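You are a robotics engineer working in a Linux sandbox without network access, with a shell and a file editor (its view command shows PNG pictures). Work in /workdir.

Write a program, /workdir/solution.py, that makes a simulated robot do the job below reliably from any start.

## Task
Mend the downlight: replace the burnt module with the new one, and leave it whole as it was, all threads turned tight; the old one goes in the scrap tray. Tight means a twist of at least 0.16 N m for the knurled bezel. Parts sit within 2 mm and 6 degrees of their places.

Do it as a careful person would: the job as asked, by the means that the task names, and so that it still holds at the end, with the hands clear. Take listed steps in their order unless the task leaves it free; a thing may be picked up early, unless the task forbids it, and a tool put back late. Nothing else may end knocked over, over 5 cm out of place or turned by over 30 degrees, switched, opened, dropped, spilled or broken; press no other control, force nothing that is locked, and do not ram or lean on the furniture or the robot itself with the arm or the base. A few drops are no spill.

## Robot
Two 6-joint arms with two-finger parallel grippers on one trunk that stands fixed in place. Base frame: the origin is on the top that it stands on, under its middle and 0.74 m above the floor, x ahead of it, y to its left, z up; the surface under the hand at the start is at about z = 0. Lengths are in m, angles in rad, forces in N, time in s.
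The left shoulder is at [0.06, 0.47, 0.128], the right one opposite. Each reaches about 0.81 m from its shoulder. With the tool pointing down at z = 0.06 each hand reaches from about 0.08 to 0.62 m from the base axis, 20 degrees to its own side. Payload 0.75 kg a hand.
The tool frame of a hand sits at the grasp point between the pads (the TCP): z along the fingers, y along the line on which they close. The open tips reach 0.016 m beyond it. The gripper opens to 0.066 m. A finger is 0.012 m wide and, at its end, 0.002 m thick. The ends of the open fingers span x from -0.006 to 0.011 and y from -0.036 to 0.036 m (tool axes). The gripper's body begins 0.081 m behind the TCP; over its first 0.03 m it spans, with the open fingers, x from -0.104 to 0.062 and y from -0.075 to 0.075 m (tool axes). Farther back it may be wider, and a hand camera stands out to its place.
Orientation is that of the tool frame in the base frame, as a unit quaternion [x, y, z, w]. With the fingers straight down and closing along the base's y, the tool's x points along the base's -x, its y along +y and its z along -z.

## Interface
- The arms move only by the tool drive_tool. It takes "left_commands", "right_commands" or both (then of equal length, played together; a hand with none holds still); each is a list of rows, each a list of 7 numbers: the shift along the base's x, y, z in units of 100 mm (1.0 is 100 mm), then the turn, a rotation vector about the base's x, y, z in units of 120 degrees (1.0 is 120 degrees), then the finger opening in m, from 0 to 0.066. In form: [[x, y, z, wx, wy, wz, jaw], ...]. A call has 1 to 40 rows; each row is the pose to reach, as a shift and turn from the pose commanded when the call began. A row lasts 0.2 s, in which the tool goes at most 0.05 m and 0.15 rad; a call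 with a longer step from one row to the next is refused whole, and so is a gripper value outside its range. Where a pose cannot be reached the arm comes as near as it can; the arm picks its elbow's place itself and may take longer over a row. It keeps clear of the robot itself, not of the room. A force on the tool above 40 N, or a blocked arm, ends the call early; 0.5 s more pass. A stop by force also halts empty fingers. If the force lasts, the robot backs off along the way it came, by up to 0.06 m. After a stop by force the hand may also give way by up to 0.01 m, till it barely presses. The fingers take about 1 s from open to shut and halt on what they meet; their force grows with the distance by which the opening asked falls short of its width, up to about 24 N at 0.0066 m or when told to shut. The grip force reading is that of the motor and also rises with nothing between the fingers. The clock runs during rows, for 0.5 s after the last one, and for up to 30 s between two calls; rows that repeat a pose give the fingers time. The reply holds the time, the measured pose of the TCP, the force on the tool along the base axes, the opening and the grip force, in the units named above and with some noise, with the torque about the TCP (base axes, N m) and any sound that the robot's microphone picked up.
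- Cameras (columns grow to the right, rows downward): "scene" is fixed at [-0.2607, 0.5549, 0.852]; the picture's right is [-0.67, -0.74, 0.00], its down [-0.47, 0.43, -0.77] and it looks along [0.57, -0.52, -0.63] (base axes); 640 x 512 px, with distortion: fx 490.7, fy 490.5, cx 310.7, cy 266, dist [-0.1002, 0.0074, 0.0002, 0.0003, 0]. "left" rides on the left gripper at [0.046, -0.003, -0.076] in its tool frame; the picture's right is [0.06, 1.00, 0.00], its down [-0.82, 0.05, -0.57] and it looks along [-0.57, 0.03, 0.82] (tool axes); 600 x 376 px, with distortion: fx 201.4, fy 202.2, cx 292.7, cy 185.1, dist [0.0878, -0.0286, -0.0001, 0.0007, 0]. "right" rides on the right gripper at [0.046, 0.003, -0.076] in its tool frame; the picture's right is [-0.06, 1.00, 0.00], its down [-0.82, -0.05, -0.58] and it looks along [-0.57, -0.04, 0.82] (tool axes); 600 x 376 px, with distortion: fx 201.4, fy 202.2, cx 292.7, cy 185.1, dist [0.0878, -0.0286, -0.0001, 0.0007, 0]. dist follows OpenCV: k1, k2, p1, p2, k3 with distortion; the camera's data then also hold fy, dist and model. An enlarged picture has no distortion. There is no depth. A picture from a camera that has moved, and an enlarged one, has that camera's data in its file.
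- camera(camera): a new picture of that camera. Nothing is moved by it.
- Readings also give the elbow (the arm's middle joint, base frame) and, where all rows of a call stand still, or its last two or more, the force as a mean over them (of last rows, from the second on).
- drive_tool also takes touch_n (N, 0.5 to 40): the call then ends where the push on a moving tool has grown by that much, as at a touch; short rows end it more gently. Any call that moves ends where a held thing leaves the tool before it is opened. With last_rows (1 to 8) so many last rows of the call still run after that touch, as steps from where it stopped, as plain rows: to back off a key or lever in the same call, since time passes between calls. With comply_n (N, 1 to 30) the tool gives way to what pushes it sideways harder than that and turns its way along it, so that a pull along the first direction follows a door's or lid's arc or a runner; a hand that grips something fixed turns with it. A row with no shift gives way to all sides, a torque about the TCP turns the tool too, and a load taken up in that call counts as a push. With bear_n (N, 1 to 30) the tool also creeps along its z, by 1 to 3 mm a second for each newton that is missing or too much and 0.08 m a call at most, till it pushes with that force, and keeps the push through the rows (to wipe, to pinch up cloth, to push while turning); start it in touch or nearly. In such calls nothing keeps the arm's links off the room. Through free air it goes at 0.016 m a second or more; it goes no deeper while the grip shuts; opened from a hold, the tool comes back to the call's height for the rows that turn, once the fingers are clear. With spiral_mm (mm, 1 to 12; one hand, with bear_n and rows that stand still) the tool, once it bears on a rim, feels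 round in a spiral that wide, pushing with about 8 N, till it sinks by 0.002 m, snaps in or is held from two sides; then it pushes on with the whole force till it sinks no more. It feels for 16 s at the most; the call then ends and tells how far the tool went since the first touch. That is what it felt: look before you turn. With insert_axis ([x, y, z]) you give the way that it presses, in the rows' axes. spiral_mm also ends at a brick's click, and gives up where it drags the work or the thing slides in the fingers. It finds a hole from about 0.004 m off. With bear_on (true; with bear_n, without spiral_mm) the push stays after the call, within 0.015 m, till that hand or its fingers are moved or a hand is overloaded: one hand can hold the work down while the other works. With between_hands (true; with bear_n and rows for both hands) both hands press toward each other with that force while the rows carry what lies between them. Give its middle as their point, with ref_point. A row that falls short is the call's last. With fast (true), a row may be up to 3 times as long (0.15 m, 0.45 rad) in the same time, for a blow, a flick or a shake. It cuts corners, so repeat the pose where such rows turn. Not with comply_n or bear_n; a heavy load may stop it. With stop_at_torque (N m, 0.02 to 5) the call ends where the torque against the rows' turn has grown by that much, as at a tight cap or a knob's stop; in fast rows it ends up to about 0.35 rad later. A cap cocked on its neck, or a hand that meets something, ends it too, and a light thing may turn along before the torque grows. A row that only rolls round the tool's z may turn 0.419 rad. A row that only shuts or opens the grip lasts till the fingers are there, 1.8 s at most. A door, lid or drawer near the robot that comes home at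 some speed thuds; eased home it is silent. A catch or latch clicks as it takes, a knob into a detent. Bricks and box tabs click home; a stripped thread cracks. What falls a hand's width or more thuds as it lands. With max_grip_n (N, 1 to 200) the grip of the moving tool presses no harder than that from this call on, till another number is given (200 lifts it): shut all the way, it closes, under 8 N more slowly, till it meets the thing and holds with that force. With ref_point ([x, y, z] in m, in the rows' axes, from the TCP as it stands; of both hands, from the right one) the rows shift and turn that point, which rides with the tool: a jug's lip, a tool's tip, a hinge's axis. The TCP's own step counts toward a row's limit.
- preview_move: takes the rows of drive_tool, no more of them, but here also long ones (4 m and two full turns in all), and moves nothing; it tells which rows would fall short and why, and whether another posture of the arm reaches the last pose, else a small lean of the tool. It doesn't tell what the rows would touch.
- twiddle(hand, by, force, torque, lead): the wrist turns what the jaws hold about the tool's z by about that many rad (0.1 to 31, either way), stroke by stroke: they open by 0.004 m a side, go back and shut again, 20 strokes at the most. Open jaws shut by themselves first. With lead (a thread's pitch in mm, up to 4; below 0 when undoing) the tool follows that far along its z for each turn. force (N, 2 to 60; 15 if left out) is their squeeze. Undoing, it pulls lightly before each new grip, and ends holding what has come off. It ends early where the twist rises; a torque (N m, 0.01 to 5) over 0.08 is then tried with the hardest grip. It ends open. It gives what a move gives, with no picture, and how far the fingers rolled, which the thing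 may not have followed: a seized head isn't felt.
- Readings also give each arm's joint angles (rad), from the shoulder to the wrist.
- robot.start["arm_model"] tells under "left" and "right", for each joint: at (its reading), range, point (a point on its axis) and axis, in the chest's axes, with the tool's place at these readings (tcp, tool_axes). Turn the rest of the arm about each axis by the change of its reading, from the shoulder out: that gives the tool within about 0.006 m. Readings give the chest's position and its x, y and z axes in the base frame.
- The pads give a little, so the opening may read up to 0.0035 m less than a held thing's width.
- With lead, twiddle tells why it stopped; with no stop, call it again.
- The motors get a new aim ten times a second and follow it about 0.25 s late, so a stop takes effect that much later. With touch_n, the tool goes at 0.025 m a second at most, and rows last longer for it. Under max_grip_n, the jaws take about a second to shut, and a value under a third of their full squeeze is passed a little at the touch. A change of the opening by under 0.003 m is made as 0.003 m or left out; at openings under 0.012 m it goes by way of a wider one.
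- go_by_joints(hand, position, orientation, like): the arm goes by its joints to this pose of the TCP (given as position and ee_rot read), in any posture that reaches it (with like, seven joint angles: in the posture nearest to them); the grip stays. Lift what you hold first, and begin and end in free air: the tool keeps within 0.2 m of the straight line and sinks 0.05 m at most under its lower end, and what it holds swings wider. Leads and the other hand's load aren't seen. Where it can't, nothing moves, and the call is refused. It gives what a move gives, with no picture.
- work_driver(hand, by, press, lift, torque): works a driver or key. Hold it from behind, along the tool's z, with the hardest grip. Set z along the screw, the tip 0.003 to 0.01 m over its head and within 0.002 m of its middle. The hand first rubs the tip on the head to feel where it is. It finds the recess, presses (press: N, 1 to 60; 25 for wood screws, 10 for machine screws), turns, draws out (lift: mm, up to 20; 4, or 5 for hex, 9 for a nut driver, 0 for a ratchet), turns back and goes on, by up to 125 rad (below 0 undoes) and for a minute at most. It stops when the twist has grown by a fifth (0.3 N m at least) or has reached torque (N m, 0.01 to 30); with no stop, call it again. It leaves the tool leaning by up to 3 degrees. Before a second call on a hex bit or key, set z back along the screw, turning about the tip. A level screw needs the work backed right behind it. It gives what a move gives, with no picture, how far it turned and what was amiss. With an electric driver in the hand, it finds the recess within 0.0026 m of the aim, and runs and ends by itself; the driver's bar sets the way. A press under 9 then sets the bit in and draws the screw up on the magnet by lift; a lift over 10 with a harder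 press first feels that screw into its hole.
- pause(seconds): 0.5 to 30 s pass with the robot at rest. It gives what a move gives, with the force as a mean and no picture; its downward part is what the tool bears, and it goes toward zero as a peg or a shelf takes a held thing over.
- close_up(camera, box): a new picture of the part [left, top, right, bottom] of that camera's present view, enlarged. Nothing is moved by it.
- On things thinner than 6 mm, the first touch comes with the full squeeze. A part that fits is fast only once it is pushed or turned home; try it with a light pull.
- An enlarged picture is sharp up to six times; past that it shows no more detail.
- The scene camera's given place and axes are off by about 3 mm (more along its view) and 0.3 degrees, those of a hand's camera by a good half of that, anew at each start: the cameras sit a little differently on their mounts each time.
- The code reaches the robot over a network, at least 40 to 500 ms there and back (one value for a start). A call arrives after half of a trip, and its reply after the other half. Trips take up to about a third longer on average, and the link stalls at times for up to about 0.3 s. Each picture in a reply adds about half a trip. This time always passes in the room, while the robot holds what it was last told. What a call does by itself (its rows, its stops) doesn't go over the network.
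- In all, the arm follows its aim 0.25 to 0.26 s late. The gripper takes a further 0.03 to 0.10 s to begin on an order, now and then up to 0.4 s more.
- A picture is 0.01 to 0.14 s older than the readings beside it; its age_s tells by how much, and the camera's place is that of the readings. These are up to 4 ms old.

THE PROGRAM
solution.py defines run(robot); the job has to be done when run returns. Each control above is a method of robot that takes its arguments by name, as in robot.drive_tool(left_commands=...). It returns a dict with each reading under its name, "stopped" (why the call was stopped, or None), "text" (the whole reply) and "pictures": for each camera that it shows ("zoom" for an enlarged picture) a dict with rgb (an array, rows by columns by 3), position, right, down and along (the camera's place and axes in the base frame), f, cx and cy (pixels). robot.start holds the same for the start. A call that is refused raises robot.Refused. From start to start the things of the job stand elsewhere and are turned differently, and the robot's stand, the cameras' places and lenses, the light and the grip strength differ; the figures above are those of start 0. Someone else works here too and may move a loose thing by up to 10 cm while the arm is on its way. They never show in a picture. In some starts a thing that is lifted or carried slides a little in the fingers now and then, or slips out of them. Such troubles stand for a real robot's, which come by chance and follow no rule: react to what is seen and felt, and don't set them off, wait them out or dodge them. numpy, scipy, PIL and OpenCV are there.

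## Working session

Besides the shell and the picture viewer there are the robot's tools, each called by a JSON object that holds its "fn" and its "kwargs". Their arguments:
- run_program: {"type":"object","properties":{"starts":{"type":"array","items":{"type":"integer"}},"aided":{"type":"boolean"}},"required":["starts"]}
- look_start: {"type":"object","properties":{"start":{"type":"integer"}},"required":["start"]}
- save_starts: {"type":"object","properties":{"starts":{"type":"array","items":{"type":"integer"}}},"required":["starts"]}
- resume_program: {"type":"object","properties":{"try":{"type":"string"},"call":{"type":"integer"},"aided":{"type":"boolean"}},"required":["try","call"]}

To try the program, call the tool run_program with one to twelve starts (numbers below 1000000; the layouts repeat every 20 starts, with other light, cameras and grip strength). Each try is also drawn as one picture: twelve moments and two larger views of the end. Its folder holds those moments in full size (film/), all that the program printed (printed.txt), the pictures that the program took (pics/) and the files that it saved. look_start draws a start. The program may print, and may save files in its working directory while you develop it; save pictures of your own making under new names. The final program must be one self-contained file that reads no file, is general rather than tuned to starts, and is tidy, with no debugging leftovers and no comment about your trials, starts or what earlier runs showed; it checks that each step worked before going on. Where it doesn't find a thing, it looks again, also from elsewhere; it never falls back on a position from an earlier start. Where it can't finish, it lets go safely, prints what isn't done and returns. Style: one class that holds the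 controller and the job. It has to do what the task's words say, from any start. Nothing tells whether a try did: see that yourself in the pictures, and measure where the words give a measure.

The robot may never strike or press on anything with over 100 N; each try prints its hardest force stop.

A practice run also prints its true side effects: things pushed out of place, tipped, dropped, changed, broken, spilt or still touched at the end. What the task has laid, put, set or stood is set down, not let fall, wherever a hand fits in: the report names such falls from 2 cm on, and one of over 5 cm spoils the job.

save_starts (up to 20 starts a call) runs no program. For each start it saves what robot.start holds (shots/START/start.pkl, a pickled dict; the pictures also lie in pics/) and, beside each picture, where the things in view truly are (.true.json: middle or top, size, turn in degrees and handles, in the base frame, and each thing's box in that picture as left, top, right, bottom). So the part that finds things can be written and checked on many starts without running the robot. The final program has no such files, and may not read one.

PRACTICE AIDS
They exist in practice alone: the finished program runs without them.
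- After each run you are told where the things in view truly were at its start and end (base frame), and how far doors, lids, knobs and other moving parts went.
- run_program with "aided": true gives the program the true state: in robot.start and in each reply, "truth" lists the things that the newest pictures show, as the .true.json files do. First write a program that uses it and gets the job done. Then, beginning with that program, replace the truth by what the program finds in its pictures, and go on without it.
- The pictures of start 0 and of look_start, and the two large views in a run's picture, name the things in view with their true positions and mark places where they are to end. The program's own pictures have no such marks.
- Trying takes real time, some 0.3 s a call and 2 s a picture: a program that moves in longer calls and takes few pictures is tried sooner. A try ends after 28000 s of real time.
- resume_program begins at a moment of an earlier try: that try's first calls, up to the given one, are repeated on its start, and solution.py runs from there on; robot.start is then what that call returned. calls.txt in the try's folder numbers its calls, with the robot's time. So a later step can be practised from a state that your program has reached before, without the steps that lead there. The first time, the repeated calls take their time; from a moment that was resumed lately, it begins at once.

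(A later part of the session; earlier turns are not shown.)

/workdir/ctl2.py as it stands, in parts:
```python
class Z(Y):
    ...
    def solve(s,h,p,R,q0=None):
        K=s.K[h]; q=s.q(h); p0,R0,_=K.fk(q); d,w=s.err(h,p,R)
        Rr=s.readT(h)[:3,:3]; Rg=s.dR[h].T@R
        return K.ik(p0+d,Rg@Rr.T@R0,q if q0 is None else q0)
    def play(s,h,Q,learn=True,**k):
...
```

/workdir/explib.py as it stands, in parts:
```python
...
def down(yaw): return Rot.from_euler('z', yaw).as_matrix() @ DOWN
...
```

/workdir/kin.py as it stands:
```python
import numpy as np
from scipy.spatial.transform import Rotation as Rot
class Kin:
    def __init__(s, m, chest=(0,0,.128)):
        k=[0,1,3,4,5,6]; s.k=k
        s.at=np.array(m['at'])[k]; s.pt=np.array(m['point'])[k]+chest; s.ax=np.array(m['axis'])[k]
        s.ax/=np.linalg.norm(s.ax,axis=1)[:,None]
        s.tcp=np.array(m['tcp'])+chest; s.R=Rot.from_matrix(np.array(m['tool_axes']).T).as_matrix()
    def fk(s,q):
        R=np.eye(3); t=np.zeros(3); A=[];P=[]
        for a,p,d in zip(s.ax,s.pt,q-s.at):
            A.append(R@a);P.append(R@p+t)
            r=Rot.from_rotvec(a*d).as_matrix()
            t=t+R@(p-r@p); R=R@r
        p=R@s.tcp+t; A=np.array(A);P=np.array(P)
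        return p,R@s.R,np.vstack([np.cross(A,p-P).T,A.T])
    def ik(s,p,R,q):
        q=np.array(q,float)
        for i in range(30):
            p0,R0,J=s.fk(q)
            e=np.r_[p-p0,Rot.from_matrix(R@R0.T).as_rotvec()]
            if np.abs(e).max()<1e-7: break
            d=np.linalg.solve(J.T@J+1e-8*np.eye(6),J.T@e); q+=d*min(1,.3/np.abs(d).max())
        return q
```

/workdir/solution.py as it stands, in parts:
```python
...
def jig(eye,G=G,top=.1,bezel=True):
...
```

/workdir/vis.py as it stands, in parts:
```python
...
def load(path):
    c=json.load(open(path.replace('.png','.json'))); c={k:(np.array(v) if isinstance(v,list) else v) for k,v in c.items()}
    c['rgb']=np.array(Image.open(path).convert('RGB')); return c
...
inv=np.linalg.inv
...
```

```bash
cd /workdir && cat > an8.py <<'E'
import pickle,sys,numpy as np
from kin import *
from explib import down
from scipy.optimize import least_squares
np.set_printoptions(precision=1,suppress=True,linewidth=200)
for run,st in (('015',0),('015',2),('015',5),('015',17),('014',0)):
    log=pickle.load(open(f'runs/{run}_start{st}/log.pkl','rb')); S=pickle.load(open(f'shots/{st}/start.pkl','rb'))
    h='right' if st!=17 else 'left'; K=Kin(S['arm_model'][h])
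    p=np.array(S[h+'_position']); R=down(0); O=[]; qp=np.array(S[h+'_joint angles'])[K.k]
    for n,tag,k,r in log:
        if h+'_commands' in k:
            row=np.array(k[h+'_commands'][-1]); p=p+row[:3]/10; R=Rot.from_rotvec(row[3:6]*np.radians(120)).as_matrix()@R
            q=np.array(r[h+'_joint angles'])[K.k]; c=K.ik(p,R,q); J=K.fk(c)[2]
            if q[2]>.8: O.append((c-q,np.linalg.inv(J)[:,:3],tag[5]/[.006,.011,.008,.002,.002,.007],J[2],np.abs(q-qp)>(.03 if run=='015' else .003)))
            qp=q
    def res(x): return np.concatenate([((d+A@x[:3])-x[3:9]*s-x[9:15]-x[15:18][[0,0,1,0,2,0]]*[0,1,1,0,1,0]*tau)[m] for d,A,s,tau,m in O]+[x[9:15]*.1,x[15:18]*.02])
    r=least_squares(res,np.zeros(18),loss='soft_l1',f_scale=.003); x=r.x*1e3
    print(st,'off',x[:3],'gap',x[3:9],'bias',x[9:15],'grav',x[15:],'rms',r.fun.std()*1e3, 'az',np.degrees(S[h+'_joint angles'][0]))
E
python an8.py
```

```text
0 off [-0.4 -0.9  7.4] gap [ 6.7  9.9 10.9  2.8  6.2  9.9] bias [ -1.2   0.9 -11.    0.5   4.1   2.1] grav [37.  19.2 -5.6] rms 2.9149754911079415 az 48.87329992465922
2 off [-1.   2.1  7.5] gap [ 2.3  8.2 10.6  2.7  5.3  7. ] bias [ 3.7 10.1 -9.1  1.3  5.   5.8] grav [48.5 38.  25.3] rms 2.6064527439643146 az 31.913749188786856
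5 off [-1.3 -3.7  8. ] gap [3.5 9.5 8.7 1.2 3.4 6.5] bias [-1.3 -8.7  6.9 -0.   0.8  0.7] grav [43.5 12.7 45.6] rms 3.0273810206581224 az 39.82056676159221
17 off [-1.3  2.   9.5] gap [ 5.7 10.1  9.4  4.1  4.1  8.8] bias [ -0.5 -13.7   1.   -0.3  -1.2   3.1] grav [27.1  3.2 38.8] rms 3.107263880520369 az 50.191102853460116
0 off [-6.9 -0.4  8.3] gap [ 6.1 11.   9.4  1.3  2.6  7.8] bias [ 12.5 -23.1  -5.1   0.    3.1  12.9] grav [ 19.4 -19.2  -3.8] rms 2.349191649799191 az 48.87329992465922
```

```bash
mkdir -p /workdir/src && cd /workdir && cat > src/a_geom.py <<'E'
"""Mend a downlight: swap its burnt module for the new one and screw it together again."""
from types import SimpleNamespace

import cv2
import numpy as np
from numpy.linalg import inv, norm
from scipy.spatial.transform import Rotation

UP = np.array([0.0, 0.0, 1.0])
DOWN = np.diag([-1.0, 1.0, -1.0, 1.0])
OPEN = 0.066
JOINTS = [0, 1, 3, 4, 5, 6]
PLAY = np.array([5.5, 10.0, 8.5, 2.0, 2.5, 7.0]) / 1e3  # how far each joint trails its aim
ROLL_LIMIT = 2.9

# Spread of the arm's errors: joint offsets, give under gravity, camera mount, foot of the arm.
ARM_ERRORS = np.r_[[0.035] * 6, 0, 0.02, 0.01, 0, 0.01, 0, [0.002] * 3, [0.004] * 3, 0.008, 0.008, 0.004]


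# ---------------------------------------------------------------- geometry

def frame(shift=(0, 0, 0), turn=(0, 0, 0)):
    pose = np.eye(4)
    pose[:3, :3] = cv2.Rodrigues(np.array(turn, float))[0]
    pose[:3, 3] = shift
    return pose


def pose_of(position, axes):
    return frame(position, Rotation.from_matrix(np.array(axes, float).T).as_rotvec())


def turn_of(pose):
    return Rotation.from_matrix(pose[:3, :3]).as_rotvec()


def twist_of(pose):
    return np.r_[pose[:3, 3], turn_of(pose)]


def place(pose, points):
    return np.asarray(points, float) @ pose[:3, :3].T + pose[:3, 3]


def shifted(pose, by):
    return frame(by) @ pose


def unit(v):
    return v / (norm(v, axis=-1, keepdims=True) + 1e-12)


def wrap(angle, period=2 * np.pi):
    return (angle + period / 2) % period - period / 2


def yaw_of(pose):
    return np.arctan2(pose[1, 0], pose[0, 0])


def tilt_of(pose):
    return np.arccos(np.clip(pose[2, 2], -1, 1))


def swing(a, b):
    """The shortest turn that takes direction a to direction b."""
    axis = np.cross(a, b)
    return unit(axis) * np.arctan2(norm(axis), a @ b)


def tool_pose(point, yaw, lean=0.0):
    """Fingers down at a point, facing yaw, their tips leaning forward."""
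    return frame(point, UP * yaw) @ DOWN @ frame(turn=(0, -lean, 0))


def ramp(x, low, high):
    return np.clip((x - low) / (high - low), 0, 1)


# ---------------------------------------------------------------- kinematics

def forward(arm, q):
    """Tool pose and Jacobian at the joint angles q."""
    pose, axes, points = np.eye(4), [], []
    for axis, point, angle in zip(arm.axes, arm.points, q - arm.zero):
        axes.append(pose[:3, :3] @ axis)
        points.append(place(pose, point))
        link = frame(turn=axis * angle)
        link[:3, 3] = point - link[:3, :3] @ point
        pose = pose @ link
    pose = pose @ arm.tool
    axes = np.array(axes)
    return pose, np.vstack([np.cross(axes, pose[:3, 3] - points).T, axes.T])


def inverse(arm, goal, q):
    """Joint angles near q for a tool pose, or as close to it as the arm gets."""
    q = np.array(q, float)
    for _ in range(25):
        pose, jac = forward(arm, q)
        error = np.r_[goal[:3, 3] - pose[:3, 3], turn_of(goal @ pose.T)]
        if np.abs(error).max() < 1e-5:
            break
        step = np.linalg.solve(jac.T @ jac + 1e-5 * np.eye(6), jac.T @ error)
        q += step * min(1, 0.4 / np.abs(step).max())
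        q[2] = max(q[2], 0.3)
    return q


def true_tool(arm, q, errors):
    """Where the tool really is when the joints read q."""
    lever = forward(arm, q)[1][2]
    return shifted(forward(arm, q + errors[:6] + errors[6:12] * lever)[0], errors[18:])


def true_camera(arm, q, errors):
    return true_tool(arm, q, errors) @ frame(errors[12:15], errors[15:18]) @ arm.mount

E
cat > src/b_vision.py <<'E'

# ---------------------------------------------------------------- pictures

BENCH = np.array([88.0, 134.0, 100.0])  # pictures are balanced so that the bench has this colour


def camera_pose(picture):
    return pose_of(picture["position"], [picture["right"], picture["down"], picture["along"]])


def project(lens, points):
    """Pixels of points given in the camera's frame."""
    depth = np.maximum(points[..., 2], 1e-3)
    x, y = points[..., 0] / depth, points[..., 1] / depth
    if lens.get("dist") is not None:
        r2 = np.minimum(x * x + y * y, 2.5)
        bend = 1 + lens["dist"][0] * r2 + lens["dist"][1] * r2 * r2
        x, y = x * bend, y * bend
    return np.stack([lens["f"] * x + lens["cx"], lens.get("fy", lens["f"]) * y + lens["cy"]], -1)


def make_view(picture, pose):
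    """A colour-balanced picture with a soft mask for each colour that matters."""
    image = cv2.GaussianBlur(np.asarray(picture["rgb"], np.float32), (0, 0), 0.7)
    r, g, b = cv2.split(image)
    bench = (g > 1.2 * r) & (g > 1.1 * b) & (g > 50)
    if bench.mean() > 0.01:
        image *= (BENCH / np.median(image[bench], axis=0)).astype(np.float32)
    r, g, b = cv2.split(image)
    light = (r + g + b) / 3
    scale = light + 15
    green = ramp((g - np.maximum(r, b)) / scale, 0.08, 0.17) * ramp(light, 35, 50)
    blue = ramp((b - np.maximum(r, g)) / scale, 0.15, 0.35) * ramp(b, 40, 60)
    dark = ramp(light, 70, 50) * (1 - green) * (1 - blue)
    yellow = ramp((np.minimum(r, g) - b) / scale, 0.25, 0.45)
    red = ramp((r - g) / scale, 0.4, 0.7)
    pale = (1 - green) * (1 - blue) * (1 - dark) * (1 - yellow) * (1 - red)
    masks = dict(green=green, blue=blue, dark=dark, yellow=yellow, red=red, pale=pale, any=np.ones_like(light))
    return SimpleNamespace(lens=picture, pose=pose, image=image, light=light, masks=masks)


def mask(view, colours):
    if colours not in view.masks:
        view.masks[colours] = np.minimum(1, sum(view.masks[name] for name in colours.split()))
    return view.masks[colours]


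def sample(image, pixels):
    flat = pixels.reshape(len(pixels), -1, 2).astype(np.float32)
    values = cv2.remap(image, flat[..., 0], flat[..., 1], cv2.INTER_LINEAR, borderMode=cv2.BORDER_CONSTANT)
    return values.reshape(pixels.shape[:-1] + image.shape[2:])


# ---------------------------------------------------------------- outlines
# An outline is a list of edges (points, outward directions, colours inside, colours outside)
# in the thing's own frame, as seen from an eye at some place in that frame.

def rim(eye, radius, z, side=(-2, 2), centre=(0, 0), count=90):
    """A level circle; side limits it by the cosine of the angle towards the eye."""
    angle = np.arange(count) * 2 * np.pi / count
    out = np.c_[np.cos(angle), np.sin(angle), 0 * angle]
    points = out * radius + [*centre, z]
    facing = (unit((eye - points)[:, :2]) * out[:, :2]).sum(1)
    keep = (facing > side[0]) & (facing < side[1])
    return points[keep], np.cross(UP, out[keep]), out[keep]


def flanks(eye, radius, low, high):
    """The two sides of an upright cylinder."""
    z = np.arange(low + 0.001, high, 0.0015)
    spread = np.arccos(min(1, radius / norm(eye[:2])))
    angle = np.repeat(np.arctan2(eye[1], eye[0]) + np.array([-spread, spread]), len(z))
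    out = np.c_[np.cos(angle), np.sin(angle), 0 * angle]
    return out * radius + np.outer(np.tile(z, 2), UP), np.tile(UP, (len(out), 1)), out


def stretch(start, end, out):
    count = int(norm(np.subtract(end, start)) / 0.002)
    points = np.linspace(start, end, count + 1)[1:-1]
    return points, np.tile(unit(np.subtract(end, start)), (len(points), 1)), np.tile(out, (len(points), 1))


def join(edges):
    return tuple(np.concatenate(part) for part in zip(*edges))


def block(eye, low, high, rounding):
    """The silhouette of a box with rounded edges."""
    corners, edges = np.array([np.add(low, rounding), np.subtract(high, rounding)]), []
    for axis in range(3):
        a, b = (axis + 1) % 3, (axis + 2) % 3
        for i, j in np.ndindex(2, 2):
            ends, out = corners.copy(), np.zeros(3)
            ends[:, a], ends[:, b], out[a], out[b] = corners[i, a], corners[j, b], 2 * i - 1, 2 * j - 1
            faces = out * (eye - ends[0]) > rounding
            if faces[a] != faces[b]:
                across = unit(np.cross(ends[1] - ends[0], eye - ends[0]))
                across *= np.sign(across @ out)
                edges.append(stretch(*(ends + rounding * across), across))
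    return join(edges)


def behind_cylinder(points, eye, radius, low, high):
    ray = eye - points + 1e-12
    span = np.sort(np.c_[low - points[:, 2], high - points[:, 2]] / ray[:, 2:], 1).clip(0, 1)
    nearest = -(points[:, :2] * ray[:, :2]).sum(1) / (ray[:, :2] ** 2).sum(1)
    nearest = np.clip(nearest, span[:, 0], span[:, 1])
    return (span[:, 1] > span[:, 0]) & (norm(points[:, :2] + nearest[:, None] * ray[:, :2], axis=1) < radius)


def behind_box(points, eye, low, high):
    ray = eye - points + 1e-12
    a, b = (low - points) / ray, (high - points) / ray
    return np.maximum(np.minimum(a, b).max(1), 0) < np.minimum(np.maximum(a, b).min(1), 1)


def without(edge, hidden):
    return tuple(part[~hidden] for part in edge)


def jig_outline(eye):
    """The plate and the two blue blocks that hold the lamp."""
    blocks = [np.array([(-0.0221, a, 0.0058), (0.0221, b, 0.03055)]) for a, b in ((0.027, 0.0502), (-0.0502, -0.027))]
    corners = np.array([(1, 1, 1), (-1, 1, 1), (-1, -1, 1), (1, -1, 1)]) * (0.045, 0.07, 0.008)
    plate = join([stretch(a, b, unit((a + b) * (1, 1, 0))) for a, b in zip(corners, np.roll(corners, 1, 0))])
    for low, high in blocks:
        plate = without(plate, behind_box(plate[0], eye, low - 0.002, high + 0.002))
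    jaws = join([block(eye, low, high, 0.00225) for low, high in blocks])
    jaws = without(jaws, jaws[0][:, 2] < 0.011)
    return [(without(edge, behind_cylinder(edge[0], eye, 0.031, 0, 0.105)), inside, outside)
            for edge, inside, outside in ((plate, "pale", "green"), (jaws, "blue", "pale green"))]


def bezel_outline(eye):
    return [(rim(eye, 0.02857, 0.0499, (-2, 0)), "dark", "pale green blue"),
            (flanks(eye, 0.0288, 0.001, 0.049), "dark", "pale green blue"),
            (rim(eye, 0.019, 0.0509, (0.3, 2)), "pale green", "dark")]


def lamp_outline(eye):
    """The jig with the closed lamp in it."""
    lift = UP * 0.0485
    return jig_outline(eye) + [((edge[0] + lift, *edge[1:]), a, b) for edge, a, b in bezel_outline(eye - lift)]


# ---------------------------------------------------------------- fitting

def drawn(view, seen, edge):
    """Those points of an edge that lie in the picture, their pixels and outward directions there."""
    points, along, out = edge
    pixels = project(view.lens, place(seen, points))
    normals = unit(project(view.lens, place(seen, points + 1e-4 * along)) - pixels)[:, ::-1] * (1, -1)
    normals *= np.sign((normals * (project(view.lens, place(seen, points + 1e-4 * out)) - pixels)).sum(1))[:, None]
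    keep = ((pixels > 4) & (pixels < np.array(view.light.shape[::-1]) - 5)).all(1)
    return points[keep], pixels[keep], normals[keep]


def match_edges(view, seen, outline, reach):
    """Look along each outline point's normal for the colour change that belongs there."""
    found = [(np.zeros((0, 3)), np.zeros((0, 2)), np.zeros((0, 2)), np.zeros(0))]
    steps = np.arange(-reach - 2, reach + 3.0)
    for edge, inside, outside in outline(inv(seen)[:3, 3]):
        points, pixels, normals = drawn(view, seen, edge)
        if not len(points):
            continue
        lines = pixels[:, None] + steps[:, None] * normals[:, None]
        colour = sample(view.image, lines)
        change = norm(colour[:, 2:] - colour[:, :-2], axis=2)
        before, here, after = change[:, :-2], change[:, 1:-1], change[:, 2:]
        fits = sample(mask(view, inside), lines)[:, :-4] * sample(mask(view, outside), lines)[:, 4:]
        weight = fits * ramp(here, 6, 20) * (here >= before) * (here >= after)
        best = np.arange(len(points)), (weight * np.sqrt(here) * np.exp(-0.5 * (steps[2:-2] / reach) ** 2)).argmax(1)
        fine = 0.5 * (before - after)[best] / np.minimum((before + after - 2 * here)[best], -1e-6)
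        offset = best[1] - reach + np.clip(fine, -0.5, 0.5)
        found.append((points, pixels + offset[:, None] * normals, normals, weight[best]))
    return join(found)


def slide(view, pose, outline, reach):
    """Shift a pose across the picture, by up to reach pixels, to where its outline fits best."""
    seen, pad = inv(view.pose) @ pose, reach + 8
    votes = np.zeros((2 * reach + 1,) * 2, np.float32)
    for edge, inside, outside in outline(inv(seen)[:3, 3]):
        inner, outer = np.pad(mask(view, inside), pad), np.pad(mask(view, outside), pad)
        for _, pixel, normal in zip(*drawn(view, seen, edge)):
            (a, b), (c, d) = (np.round(pixel + side * normal).astype(int) + pad - reach for side in (-3, 3))
            votes += inner[b:b + len(votes), a:a + len(votes)] * outer[d:d + len(votes), c:c + len(votes)]
    row, column = np.unravel_index(cv2.GaussianBlur(votes, (0, 0), 1).argmax(), votes.shape)
    seen[:2, 3] += (np.array([column, row]) - reach) * seen[2, 3] / view.lens["f"]
    return view.pose @ seen


def fit(view, pose, outline, spread=(0.01,) * 3 + (0.1,) * 3, reaches=(12, 6, 3, 3)):
    """The pose that lays an outline on the picture's edges; spread is how well the guess is known."""
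    guess, x, prior = inv(view.pose) @ pose, np.zeros(6), np.array(spread) ** -2.0

    def misfit(x):
        return ((project(view.lens, place(guess @ frame(x[:3], x[3:]), points)) - pixels) * normals).sum(1)

    for reach in reaches:
        points, pixels, normals, weight = match_edges(view, guess @ frame(x[:3], x[3:]), outline, reach)
        for scale in np.geomspace(reach / 2, max(0.5, reach / 8), 4):
            miss = misfit(x)
            jac = np.stack([(misfit(x + 1e-6 * e) - miss) / 1e-6 for e in np.eye(6)], 1)
            trust = weight / (1 + (miss / scale) ** 2) ** 2 / max(1, scale) ** 2
            certainty = jac.T @ (trust[:, None] * jac) + np.diag(prior)
            x = x - np.linalg.solve(certainty, jac.T @ (trust * miss) + prior * x)
    good = (np.abs(misfit(x)) < 1.2) & (weight > 0.3)
    return SimpleNamespace(pose=view.pose @ guess @ frame(x[:3], x[3:]), spread=inv(certainty),
                           count=good.sum(), share=good.sum() / max(1, len(good)))

E
cat > src/c_ctl.py <<'E'

class Mender:
    """Drives both arms and does the job."""

    def __init__(self, robot):
        self.robot = robot
        self.state = dict(robot.start)
        self.lenses = dict(robot.start["pictures"])
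        self.arms = {side: self.make_arm(side) for side in ("left", "right")}
        self.jig = None

    # ------------------------------------------------------------ readings

    def make_arm(self, side):
        model = self.state["arm_model"][side]
        chest = pose_of(self.state["chest position"], self.state["chest axes"])
        arm = SimpleNamespace(
            side=side, zero=np.array(model["at"])[JOINTS], limits=np.array(model["range"])[JOINTS],
            points=place(chest, np.array(model["point"])[JOINTS]),
            axes=unit(np.array(model["axis"])[JOINTS] @ chest[:3, :3].T),
            tool=chest @ pose_of(model["tcp"], model["tool_axes"]),
            errors=np.zeros(len(ARM_ERRORS)), doubt=np.diag(ARM_ERRORS ** 2), slack=np.zeros(6), jaw=OPEN)
        arm.shoulder, arm.q = arm.points[1], arm.zero.copy()
        arm.mount = inv(arm.tool) @ camera_pose(self.lenses[side])
        arm.aim = inverse(arm, tool_pose(arm.tool[:3, 3] + 0.008 * UP, yaw_of(arm.tool @ DOWN)), arm.q)
        return arm

    def ask(self, control, **arguments):
        reply = getattr(self.robot, control)(**arguments)
        self.state.update(reply)
        for side, arm in self.arms.items():
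            if side + "_position" in reply:
                pose = frame(reply[side + "_position"], Rotation.from_quat(reply[side + "_ee_rot"]).as_rotvec())
                arm.q = inverse(arm, pose, np.array(reply[side + "_joint angles"])[JOINTS])
        return reply

    def hand(self, arm):
        return true_tool(arm, arm.q, arm.errors)

    def width(self, arm):
        return self.state[arm.side + "_grip_width"]

    # ------------------------------------------------------------ moving

    def joints_for(self, arm, pose, near=None):
        """The joint readings at which the tool truly has this pose."""
        q = near
        if near is None:
            bearing = self.bearing(arm, pose[:3, 3])
            q = np.array([bearing, 0.1, 1.7, 0, 1.3, wrap(bearing - np.arctan2(-pose[0, 1], pose[1, 1]))])
        q = inverse(arm, shifted(pose, -arm.errors[18:]), q)
        return q - arm.errors[:6] - arm.errors[6:12] * forward(arm, q)[1][2]

    def bearing(self, arm, point):
        return np.arctan2(point[1] - arm.shoulder[1], point[0] - arm.shoulder[0])

    def drive(self, arm, aims, **options):
        """Play a list of joint aims as rows, and keep track of the aim and of the slack in each joint."""
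        for first in range(0, len(aims), 40):
            part, start, before = aims[first:first + 40], forward(arm, arm.aim)[0], arm.q
            rows = []
            for aim in part:
                pose = forward(arm, aim)[0]
                rows.append([*(pose - start)[:3, 3] * 10, *turn_of(pose @ start.T) / np.radians(120), arm.jaw])
            reply = self.ask("drive_tool", **{arm.side + "_commands": np.array(rows).tolist()}, **options)
            path, moved = np.array([arm.aim, *part]), arm.q - before
            if reply["stopped"]:
                fine = np.concatenate([np.linspace(a, b, 20) for a, b in zip(path, path[1:])])
                path = fine[:norm(fine - (arm.aim + moved), axis=1).argmin() + 1]
            if len(part) == 1:
                slack = np.clip(arm.slack + path[-1] - arm.aim - moved, -PLAY, PLAY)
                arm.slack = np.where(np.abs(moved) > 0.003, np.sign(moved) * PLAY, slack)
            else:
                for step in np.diff(path, axis=0):
                    arm.slack = np.clip(arm.slack + step, -PLAY, PLAY)
            arm.aim = path[-1]
            if reply["stopped"]:
                return reply["stopped"]
        return None

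    def follow(self, arm, path, **options):
        """Lead the joints along a path, with each aim ahead of its joint by the joint's play."""
        aims, slack, last = [], arm.slack, arm.q
        for q in path:
            slack, last = np.clip(slack + 4 * (q - last), -PLAY, PLAY), q
            aims.append(arm.aim + q - arm.q + slack - arm.slack)
        return self.drive(arm, aims, **options)

    def travel(self, arm, goal, pace=0.03, **options):
        """Go in a straight line to a tool pose."""
        start, end = self.hand(arm), self.joints_for(arm, goal)
        shift, tilt = (goal - start)[:3, 3], swing(start[:3, 2], goal[:3, 2])
        swept = max(norm(tilt), abs(end[0] - arm.q[0])) + abs(end[5] - arm.q[5])
        count = int(max(norm(shift) / pace, swept / 0.11)) + 1
        path, q = [], arm.q
        for part in np.arange(1, count + 1) / count:
            pose = frame(turn=tilt * part) @ start
            pose[:3, 3] = start[:3, 3] + shift * part
            q = self.joints_for(arm, pose, q)
            path.append(np.r_[q[:5], arm.q[5] + (end[5] - arm.q[5]) * part])
        return self.follow(arm, path, **options)

    def nudge(self, arm, shift, point=(0, 0, 0), **options):
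        """Shift a point that rides with the tool by a little, allowing for the play in the joints."""
        pose, jac = forward(arm, arm.q)
        effect = jac[:3] - np.cross(pose[:3, :3] @ point, jac[3:].T).T
        aim, aim_jac = forward(arm, arm.aim)
        share = np.linalg.solve(aim_jac, np.eye(6)[:, :3])
        free = -0.8 * (PLAY + arm.slack), 0.8 * (PLAY - arm.slack)
        order = np.zeros(3)
        for gain in [1] + [0.8] * 7:
            turns = share @ order
            order = order + gain * (shift - effect @ (turns - np.clip(turns, *free)))
        order *= min(1, 0.04 / (norm(order) + 1e-9))
        return self.drive(arm, [inverse(arm, shifted(aim, order), arm.aim)], **options)

    def roll(self, arm, angle, pace=0.4, **options):
        """Turn the last joint alone."""
        count = int(abs(angle) / pace) + 1
        return self.drive(arm, [arm.aim + np.eye(6)[5] * angle * k / count for k in range(1, count + 1)], **options)

    def grip(self, arm, opening):
        arm.jaw = opening
        self.drive(arm, [arm.aim])
        return self.width(arm)

    def creep(self, arm, goal, point=(0, 0, 0), pace=0.004):
        """Take a point of the tool straight up or down to a goal, holding it on the goal's vertical."""
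        start = place(self.hand(arm), point)[2]
        for z in np.linspace(start, goal[2], int(abs(goal[2] - start) / pace) + 2)[1:]:
            self.nudge(arm, np.r_[goal[:2], z] - place(self.hand(arm), point), point)

    def settle(self, arm, goal, point=(0, 0, 0), within=0.0004, height=0.001, tries=12):
        """Nudge a point of the tool until it is at a goal."""
        for _ in range(tries):
            error = goal - place(self.hand(arm), point)
            if norm(error[:2]) < within and abs(error[2]) < height:
                return True
            self.nudge(arm, error * (0.8, 0.8, 0.5 if abs(error[2]) > height else 0), point)
        return False

    # ------------------------------------------------------------ looking

    def look(self, camera, centre=None, radius=0.0):
        """A view from a camera: the whole picture, or enlarged round a ball."""
        lens, arm = self.lenses[camera], self.arms.get(camera)
        if centre is None:
            picture = self.ask("camera", camera=camera)["pictures"][camera]
        else:
            pose = true_camera(arm, arm.q, arm.errors) if arm else camera_pose(lens)
            corners = place(inv(pose), centre) + radius * np.vstack([np.eye(3), -np.eye(3)])
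            pixels, size = project(lens, corners), np.array(np.shape(lens["rgb"])[1::-1])
            half = size * np.clip((np.ptp(pixels, axis=0) / size).max(), 1 / 6, 1) / 2
            middle = np.clip((pixels.min(0) + pixels.max(0)) / 2, half, size - half)
            box = np.r_[middle - half, middle + half].round().astype(int).tolist()
            picture = self.ask("close_up", camera=camera, box=box)["pictures"]["zoom"]
        pose = camera_pose(picture)
        if arm:
            arm.q = inverse(arm, pose @ inv(arm.mount), arm.q)
            pose = true_camera(arm, arm.q, arm.errors)
        return make_view(picture, pose)

    def sight_jig(self, arm, outline=jig_outline, rough=False):
        """Compare the jig in the hand's picture with where it stands, and correct the arm's model by it."""
        view = self.look(arm.side, self.jig[:3, 3] + 0.04 * UP, 0.09 if rough else 0.065)
        pose = slide(view, self.jig, outline, 70) if rough else self.jig
        found = fit(view, pose, outline, reaches=(20, 12, 6, 3, 3) if rough else (8, 4, 3))
        if found.share < 0.55 or found.count < 100:
            return False
        seen = inv(view.pose) @ found.pose

        def misfit(errors):
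            return twist_of(inv(true_camera(arm, arm.q, errors) @ seen) @ self.jig)

        errors, noise = arm.errors, 2 * found.spread + np.diag([1e-4] * 3 + [1e-3] * 3) ** 2
        for _ in range(3):
            miss = misfit(errors)
            jac = np.stack([(misfit(errors + 1e-5 * e) - miss) / 1e-5 for e in np.eye(len(errors))], 1)
            gain = arm.doubt @ jac.T @ inv(jac @ arm.doubt @ jac.T + noise)
            errors = arm.errors - gain @ (miss + jac @ (arm.errors - errors))
        arm.errors, arm.doubt = errors, arm.doubt - gain @ jac @ arm.doubt
        return True
E
cat > src/dev.py <<'E'

import pickle
from PIL import Image
np.set_printoptions(precision=2, suppress=True, linewidth=170)
class Dev(Mender):
    def __init__(s, robot, load=None):
        s.log=[]; s.views=[]; s.n=0
        if load:
            d=pickle.loads(__import__('base64').b64decode(load)); s.__dict__.update(d); s.robot=robot; s.state=dict(robot.start)
            for k,l in s.lenses.items(): l['rgb']=np.zeros(l['rgb'],np.uint8)
            s.ask('pause',seconds=.5)
        else: super().__init__(robot)
    def ask(s, control, **a):
        r=super().ask(control, **a); s.n+=1
        s.log.append((control,a,{k:v for k,v in r.items() if k not in('pictures','text')}))
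        if r['stopped']: print('   STOP',s.n,r['stopped'])
        x=[l for l in r['text'].split('\n') if l and not l.startswith(('left','right','chest','clock')) and control=='drive_tool']
        if x: print('   >>',s.n,x)
        return r
    def mark(s,name):
        d={k:v for k,v in s.__dict__.items() if k not in('robot','state','log','views')}
        d['lenses']={k:{**l,'rgb':np.shape(l['rgb'])} for k,l in s.lenses.items()}
        open(f'mark_{name}.txt','w').write(__import__('base64').b64encode(pickle.dumps(d)).decode()); print('MARK',name,'call',s.n,'t',s.state.get('clock'))
    def keep(s,tag,view,arm=None,**k):
        s.views.append(dict(tag=tag,pic=view.lens,pose=view.pose,hand=None if arm is None else s.hand(arm),width=arm and s.width(arm),truth=s.state.get('truth'),jig=s.jig,**k)); return view
    def say(s,arm,t=''):
        T=inv(s.jig)@s.hand(arm); h=arm.side
        print(t,'p',(T[:3,3]*1e3).round(1),'tilt',np.degrees(T[:2,2]).round(1),'q6 %.2f'%arm.q[5],'F',s.state[h+'_contact_force'],'M',s.state[h+'_ft_torque'],'w',s.width(arm),s.state[h+'_grasp_force'])
    def truth(s,name):
        t=s.state.get('truth') or []; t=t['things'] if isinstance(t,dict) else t
        return next((x for x in t if x['name']==name and 'centre' in x),None)
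    def save(s): pickle.dump(s.log,open('log.pkl','wb')); pickle.dump(s.views,open('views.pkl','wb'))
E
cat > src/x1.py <<'E'
def run(robot):
    s=Dev(robot)
    try:
        c=s.truth('knurled bezel')['centre']; s.jig=frame([c[0],c[1],0]); J=s.jig[:3,3]
        a=s.arms['right' if J[1]<-.01 else 'left']; o=s.arms['left' if a.side=='right' else 'right']; az=s.bearing(a,J)
        s.travel(o,tool_pose([.3,o.shoulder[1],.28],0))
        for k,(yaw,lean,z,dr,dt) in enumerate([(0,.2,.17,-.02,0),(0,.3,.135,0,0),(.8,.4,.15,-.05,-.05),(-.8,.4,.15,-.05,.05),(-2,0,.135,0,0),(2,0,.135,0,0),(0,0,.135,0,0)]):
            s.travel(a,tool_pose(J+Rotation.from_euler('z',az).apply([dr,dt,z]),az+yaw,lean)); s.say(a)
            h0=s.hand(a); ok=s.sight_jig(a,lamp_outline,rough=k<1); print('sight',ok,twist_of(inv(h0)@s.hand(a))*1e3)
        print(a.errors*1e3, np.sqrt(np.diag(a.doubt))*1e3)
        s.mark('cal')
        G=J+[0,0,.088]; z=.0485
        s.roll(a,2.8-a.q[5]); s.say(a); s.travel(a,tool_pose(G+[0,0,.025],az-2.8)); s.say(a); s.creep(a,G,pace=.006); s.say(a)
        for k in range(5):
            print(s.settle(a,G)); s.say(a,'set'); s.grip(a,0); s.say(a,'shut')
            for i in range(4): s.roll(a,-1.4,.2); s.say(a,'  turn')
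            s.grip(a,OPEN); s.say(a,'open'); s.roll(a,2.8); s.say(a,'back')
            v=s.keep('unscrew',s.look(a.side,J+[0,0,.085],.04),a); f=fit(v,frame(J+[0,0,z]),bezel_outline); z=f.pose[2,3]; print('bezel',twist_of(inv(s.jig)@f.pose)*1e3,f.count,f.share,s.truth('knurled bezel'))
            if k<4: s.roll(a,2.8); s.say(a,'back')
        s.mark('free')
    finally: s.save()
E
cat > b.sh <<'E'
#!/bin/bash
cd /workdir/src; cat a_geom.py b_vision.py c_ctl.py $( [ -f d_job.py ] && echo d_job.py ) dev.py "$@" > ../solution.py; python -m py_compile ../solution.py
E
chmod +x b.sh; ./b.sh x1.py
```

```text
(no output)
```

{"fn": "run_program", "kwargs": {"starts": [0], "aided": true}}

```text
start 0: the program crashed; ended at 50 s after 29 calls; force stops 0; side effects: none; picture: runs/016_start0/film.png
truly, at the start (base frame, m): new module middle [0.236, -0.304, 0.008], turned 68.0 degrees; frosted lens middle [0.367, -0.15, 0.091], turned -90.0 degrees; knurled bezel middle [0.367, -0.15, 0.074], turned -90.0 degrees; scrap tray top [0.357, 0.135, 0.004], turned -87.0 degrees; leaflet middle [0.551, -0.249, 0.133], turned -87.0 degrees; screw holder middle [0.267, 0.71, 0.008], turned -90.0 degrees; scrap tray middle [0.357, 0.135, 0.018], turned -87.0 degrees
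truly, at the end (base frame, m): new module middle [0.236, -0.304, 0.008], turned 68.0 degrees; frosted lens middle [0.367, -0.15, 0.091], turned -90.0 degrees; knurled bezel middle [0.367, -0.15, 0.076], turned -148.0 degrees; scrap tray top [0.357, 0.135, 0.004], turned -87.0 degrees; leaflet middle [0.551, -0.249, 0.133], turned -87.0 degrees; scrap tray middle [0.357, 0.135, 0.018], turned -87.0 degrees; screw holder middle [0.267, 0.71, 0.008], turned -90.0 degrees
  -2.54   0.     2.77   0.     1.54   1.28  -1.6   -3.22  -0.21   0.51   6.26   2.86  -0.13] [2.03 5.23 5.03 0.52 2.79 4.43 0.   8.47 7.86 0.   8.22 0.   0.11 0.09 0.6  0.6  0.74 3.97 0.77 0.71 1.22]
MARK cal call 15 t 31.9
 p [ -9.1   0.4 131.5] tilt [ 3.  -0.5] q6 2.86 F [-2.6, -2.8, -0.1] M [-0.01, 0.01, 0.03] w 0.066 0.1
 p [  4.4   2.1 109.3] tilt [ 0.2 -0. ] q6 2.80 F [-2.7, -3.3, -0.2] M [-0.06, 0.0, -0.05] w 0.066 0.1
 p [ 0.2  0.5 88.6] tilt [0.5 0.9] q6 2.79 F [-0.7, 0.9, 0.8] M [-0.04, 0.06, -0.03] w 0.066 0.1
True
set p [-0.3 -0.1 88. ] tilt [0.4 0.7] q6 2.79 F [1.4, 1.1, 0.0] M [-0.01, -0.04, -0.05] w 0.066 0.1
shut p [-0.8 -0.8 87.7] tilt [0.2 0.7] q6 2.79 F [0.2, 0.8, 5.1] M [-0.12, -0.04, -0.07] w 0.0563 24.1
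  turn p [ 0.  -0.5 86.6] tilt [0.2 3.1] q6 1.44 F [1.4, 1.2, 5.5] M [-0.4, 0.25, -0.04] w 0.0565 24.3
  turn p [ 0.1 -0.3 86.7] tilt [-1.6  4.4] q6 0.07 F [-0.3, 1.9, -0.4] M [-0.38, -0.44, -0.12] w 0.0569 23.7
  turn p [ 0.  -0.2 87. ] tilt [-3.8  2.7] q6 -1.24 F [0.5, 1.5, -0.4] M [0.06, 0.09, -0.09] w 0.0565 24.2
  turn p [ 0.1  0.1 86.6] tilt [-2.1  0.4] q6 -2.53 F [0.8, 3.2, 3.2] M [-0.1, 0.08, -0.1] w 0.0563 24.1
open p [ 0.6 -1.3 85.8] tilt [-2.1  0.1] q6 -2.54 F [2.2, 1.7, 1.8] M [-0.02, 0.06, 0.0] w 0.066 0.1
Traceback (most recent call last):
  File "solution.py", line 560, in run
    s.grip(a,OPEN); s.say(a,'open'); s.roll(a,2.8); s.say(a,'back')
                                     ~~~~~~^^^^^^^
  File "solution.py", line 449, in roll
    return self.drive(arm, [arm.aim + np.eye(6)[5] * angle * k / count for k in range(1, count + 1)], **options)
           ~~~~~~~~~~^^^^^^^^^^^^^^^^^^^^^^^^^^^^^^^^^^^^^^^^^^^^^^^^^^^^^^^^^^^^^^^^^^^^^^^^^^^^^^^^^^^^^^^^^^^
  File "solution.py", line 394, in drive
    reply = self.ask("drive_tool", **{arm.side + "_commands": np.array(rows).tolist()}, **options)
  File "solution.py", line 525, in ask
    r=super().ask(control, **a); s.n+=1
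  File "solution.py", line 358, in ask
    reply = getattr(self.robot, control)(**arguments)
Refused: row 7 steps farther than a row can; nothing moved
```

```bash
cd /workdir && cat runs/016_start0/printed.txt
```

```text
 p [-14.  -14.9 167.1] tilt [5.7 9.2] q6 -0.00 F [0.7, 0.5, 1.3] M [0.02, 0.01, -0.03] w 0.066 0.1
sight True [  3.36  -4.56   1.59  29.15  37.7  -12.18]
 p [ -0.5   0.9 136.1] tilt [10.9 12.6] q6 -0.04 F [0.1, 0.0, 1.7] M [-0.06, 0.02, -0.05] w 0.066 0.0
sight True [-0.75  0.18  1.64 -3.08  1.23 -1.38]
 p [  0.5 -73.7 145.3] tilt [-1.1 19.8] q6 -1.16 F [1.4, 1.9, -0.6] M [0.0, 0.0, -0.05] w 0.066 0.0
sight True [ 1.02  0.03  1.22 -1.06  0.76 -1.14]
 p [-72.8   4.3 153.2] tilt [22.5  3.7] q6 1.18 F [-0.7, -2.3, 0.1] M [0.04, 0.01, 0.05] w 0.066 0.1
sight True [ 0.86 -0.57  1.56 -0.09  1.42  1.82]
 p [ -1.2  -2.  132.5] tilt [ 1.4 -2.2] q6 1.96 F [-2.7, -2.7, -0.6] M [-0.01, 0.0, 0.07] w 0.066 0.0
sight True [0.44 0.96 0.65 2.29 0.62 0.41]
 p [  4.   -3.6 143.3] tilt [-2.7 -1.3] q6 -2.06 F [-1.8, -2.3, -0.8] M [0.05, 0.0, -0.05] w 0.066 0.0
sight True [ 1.44  0.85 -0.59 -1.93 -1.88 -1.94]
 p [ -6.2   3.7 125.1] tilt [-1.1  3. ] q6 -0.12 F [3.1, 3.0, -0.2] M [0.0, 0.01, 0.05] w 0.066 0.1
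sight True [ 0.6  -0.41 -0.63 -0.89 -2.12  2.57]
[  8.47   5.18   0.47 -36.26  35.35  10.06   0.     4.7   -2.54   0.     2.77   0.     1.54   1.28  -1.6   -3.22  -0.21   0.51   6.26   2.86  -0.13] [2.03 5.23 5.03 0.52 2.79 4.43 0.   8.47 7.86 0.   8.22 0.   0.11 0.09 0.6  0.6  0.74 3.97 0.77 0.71 1.22]
MARK cal call 15 t 31.9
 p [ -9.1   0.4 131.5] tilt [ 3.  -0.5] q6 2.86 F [-2.6, -2.8, -0.1] M [-0.01, 0.01, 0.03] w 0.066 0.1
 p [  4.4   2.1 109.3] tilt [ 0.2 -0. ] q6 2.80 F [-2.7, -3.3, -0.2] M [-0.06, 0.0, -0.05] w 0.066 0.1
 p [ 0.2  0.5 88.6] tilt [0.5 0.9] q6 2.79 F [-0.7, 0.9, 0.8] M [-0.04, 0.06, -0.03] w 0.066 0.1
True
set p [-0.3 -0.1 88. ] tilt [0.4 0.7] q6 2.79 F [1.4, 1.1, 0.0] M [-0.01, -0.04, -0.05] w 0.066 0.1
shut p [-0.8 -0.8 87.7] tilt [0.2 0.7] q6 2.79 F [0.2, 0.8, 5.1] M [-0.12, -0.04, -0.07] w 0.0563 24.1
  turn p [ 0.  -0.5 86.6] tilt [0.2 3.1] q6 1.44 F [1.4, 1.2, 5.5] M [-0.4, 0.25, -0.04] w 0.0565 24.3
  turn p [ 0.1 -0.3 86.7] tilt [-1.6  4.4] q6 0.07 F [-0.3, 1.9, -0.4] M [-0.38, -0.44, -0.12] w 0.0569 23.7
  turn p [ 0.  -0.2 87. ] tilt [-3.8  2.7] q6 -1.24 F [0.5, 1.5, -0.4] M [0.06, 0.09, -0.09] w 0.0565 24.2
  turn p [ 0.1  0.1 86.6] tilt [-2.1  0.4] q6 -2.53 F [0.8, 3.2, 3.2] M [-0.1, 0.08, -0.1] w 0.0563 24.1
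open p [ 0.6 -1.3 85.8] tilt [-2.1  0.1] q6 -2.54 F [2.2, 1.7, 1.8] M [-0.02, 0.06, 0.0] w 0.066 0.1
Traceback (most recent call last):
  File "solution.py", line 560, in run
    s.grip(a,OPEN); s.say(a,'open'); s.roll(a,2.8); s.say(a,'back')
                                     ~~~~~~^^^^^^^
  File "solution.py", line 449, in roll
    return self.drive(arm, [arm.aim + np.eye(6)[5] * angle * k / count for k in range(1, count + 1)], **options)
           ~~~~~~~~~~^^^^^^^^^^^^^^^^^^^^^^^^^^^^^^^^^^^^^^^^^^^^^^^^^^^^^^^^^^^^^^^^^^^^^^^^^^^^^^^^^^^^^^^^^^^
  File "solution.py", line 394, in drive
    reply = self.ask("drive_tool", **{arm.side + "_commands": np.array(rows).tolist()}, **options)
  File "solution.py", line 525, in ask
    r=super().ask(control, **a); s.n+=1
  File "solution.py", line 358, in ask
    reply = getattr(self.robot, control)(**arguments)
Refused: row 7 steps farther than a row can; nothing moved
```

```bash
cd /workdir && sed -i 's/turn_of(goal @ pose.T)/turn_of(goal @ inv(pose))/' src/a_geom.py && sed -i 's/turn_of(pose @ start.T)/turn_of(pose @ inv(start))/' src/c_ctl.py && ./b.sh x1.py
```

```text
(no output)
```

{"fn": "run_program", "kwargs": {"starts": [0], "aided": true}}

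```text
start 0: the program ran to its end; ended at 125 s after 84 calls; force stops 0; side effects: none; picture: runs/017_start0/film.png
truly, at the start (base frame, m): new module middle [0.236, -0.304, 0.008], turned 68.0 degrees; frosted lens middle [0.367, -0.15, 0.091], turned -90.0 degrees; knurled bezel middle [0.367, -0.15, 0.074], turned -90.0 degrees; scrap tray top [0.357, 0.135, 0.004], turned -87.0 degrees; leaflet middle [0.551, -0.249, 0.133], turned -87.0 degrees; screw holder middle [0.267, 0.71, 0.008], turned -90.0 degrees; scrap tray middle [0.357, 0.135, 0.018], turned -87.0 degrees
truly, at the end (base frame, m): new module middle [0.236, -0.304, 0.008], turned 68.0 degrees; frosted lens middle [0.367, -0.15, 0.091], turned -90.0 degrees; knurled bezel middle [0.367, -0.15, 0.079], turned 71.0 degrees; scrap tray top [0.357, 0.135, 0.004], turned -87.0 degrees; leaflet middle [0.551, -0.249, 0.133], turned -87.0 degrees; scrap tray middle [0.357, 0.135, 0.018], turned -87.0 degrees; screw holder middle [0.267, 0.71, 0.008], turned -90.0 degrees
18 {'name': 'knurled bezel', 'centre': [0.367, -0.15, 0.078], 'size': [0.057, 0.057, 0.052], 'yaw': 150.0, 'tilt': 0, 'foot_top_z': [0.053, 0.104]}
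back p [-0.3  2.7 88.5] tilt [-0.8 -0.6] q6 2.80 F [-1.5, -2.0, -0.2] M [0.01, -0.01, 0.02] w 0.066 0.0
True
set p [-0.2 -0.  87.1] tilt [-1.  -0.8] q6 2.81 F [2.2, 2.8, 0.3] M [-0.01, -0.03, -0.07] w 0.066 0.1
shut p [-0.7 -0.3 87.1] tilt [-1.  -0.8] q6 2.81 F [3.5, 3.6, 0.2] M [-0.04, 0.07, -0.04] w 0.0561 23.6
  turn p [ 0.3 -0.2 87.6] tilt [-0.9 -0.6] q6 1.42 F [3.8, 5.1, -0.4] M [-0.16, 0.09, -0.1] w 0.0561 24.0
  turn p [-0.2  0.3 87.9] tilt [-0.8 -0.4] q6 0.02 F [2.5, 2.1, -0.5] M [0.1, -0.11, 0.0] w 0.0559 23.7
  turn p [-0.4  0.4 88.4] tilt [-0.8 -0.4] q6 -1.38 F [2.8, 3.8, -0.2] M [0.13, -0.09, -0.06] w 0.0559 23.5
  turn p [-0.2  0.3 88.8] tilt [-0.8 -0.4] q6 -2.78 F [3.3, 3.0, 0.2] M [-0.02, -0.02, -0.05] w 0.0559 23.7
open p [-0.4  0.  88.6] tilt [-0.8 -0.4] q6 -2.78 F [2.2, 1.9, -0.2] M [-0.01, -0.03, -0.03] w 0.066 0.0
back p [-0.9 -2.2 88.3] tilt [-1.  -0.9] q6 -0.01 F [1.7, 2.1, -0.4] M [-0.03, 0.02, 0.03] w 0.066 0.1
bezel [-0.25 -0.43 53.42 -1.8   2.71  0.09] 100 0.6578947368421053 {'name': 'knurled bezel', 'centre': [0.367, -0.15, 0.079], 'size': [0.057, 0.057, 0.052], 'yaw': 111.0, 'tilt': 0, 'foot_top_z': [0.053, 0.105]}
back p [-1.3 -2.  88.5] tilt [-1.1 -0.9] q6 2.79 F [2.1, 1.3, -1.8] M [-0.01, 0.02, 0.05] w 0.066 0.0
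True
set p [-0.   0.3 88.6] tilt [-0.6 -0.4] q6 2.81 F [-2.8, -2.2, 0.2] M [-0.03, 0.04, -0.02] w 0.066 0.1
shut p [ 0.4  1.2 88.9] tilt [-0.8 -0.4] q6 2.81 F [-2.2, -0.9, 0.9] M [-0.04, 0.01, -0.02] w 0.0563 24.1
  turn p [-0.3  0.9 89. ] tilt [-0.9 -0.4] q6 1.42 F [-3.3, -1.8, 3.2] M [-0.07, -0.07, 0.01] w 0.0563 23.7
  turn p [-0.1  0.3 89. ] tilt [-0.9 -0.7] q6 0.02 F [-3.1, -1.9, 2.1] M [-0.04, 0.01, -0.06] w 0.0563 23.8
  turn p [ 0.9 -0.3 89.2] tilt [-0.8 -0.8] q6 -1.38 F [-1.9, -1.4, 2.1] M [-0.08, 0.02, -0.05] w 0.0563 23.9
  turn p [ 1.2  0.8 89.2] tilt [-0.9 -0.4] q6 -2.78 F [-1.7, -0.3, 1.4] M [0.02, 0.0, -0.08] w 0.0563 24.7
open p [ 1.8  1.2 89.1] tilt [-0.6 -0.2] q6 -2.79 F [0.6, 0.0, 0.4] M [-0.05, 0.02, -0.05] w 0.066 0.0
back p [ 2.1  0.7 88.9] tilt [-0.6 -0.4] q6 -0.01 F [-0.4, -1.0, 0.3] M [-0.02, -0.05, 0.0] w 0.066 0.1
bezel [ 0.01 -0.26 52.99 -1.28  1.39  0.1 ] 95 0.6209150326797386 {'name': 'knurled bezel', 'centre': [0.367, -0.15, 0.079], 'size': [0.057, 0.057, 0.052], 'yaw': 71.0, 'tilt': 0, 'foot_top_z': [0.053, 0.105]}
MARK free call 84 t 124.9
```

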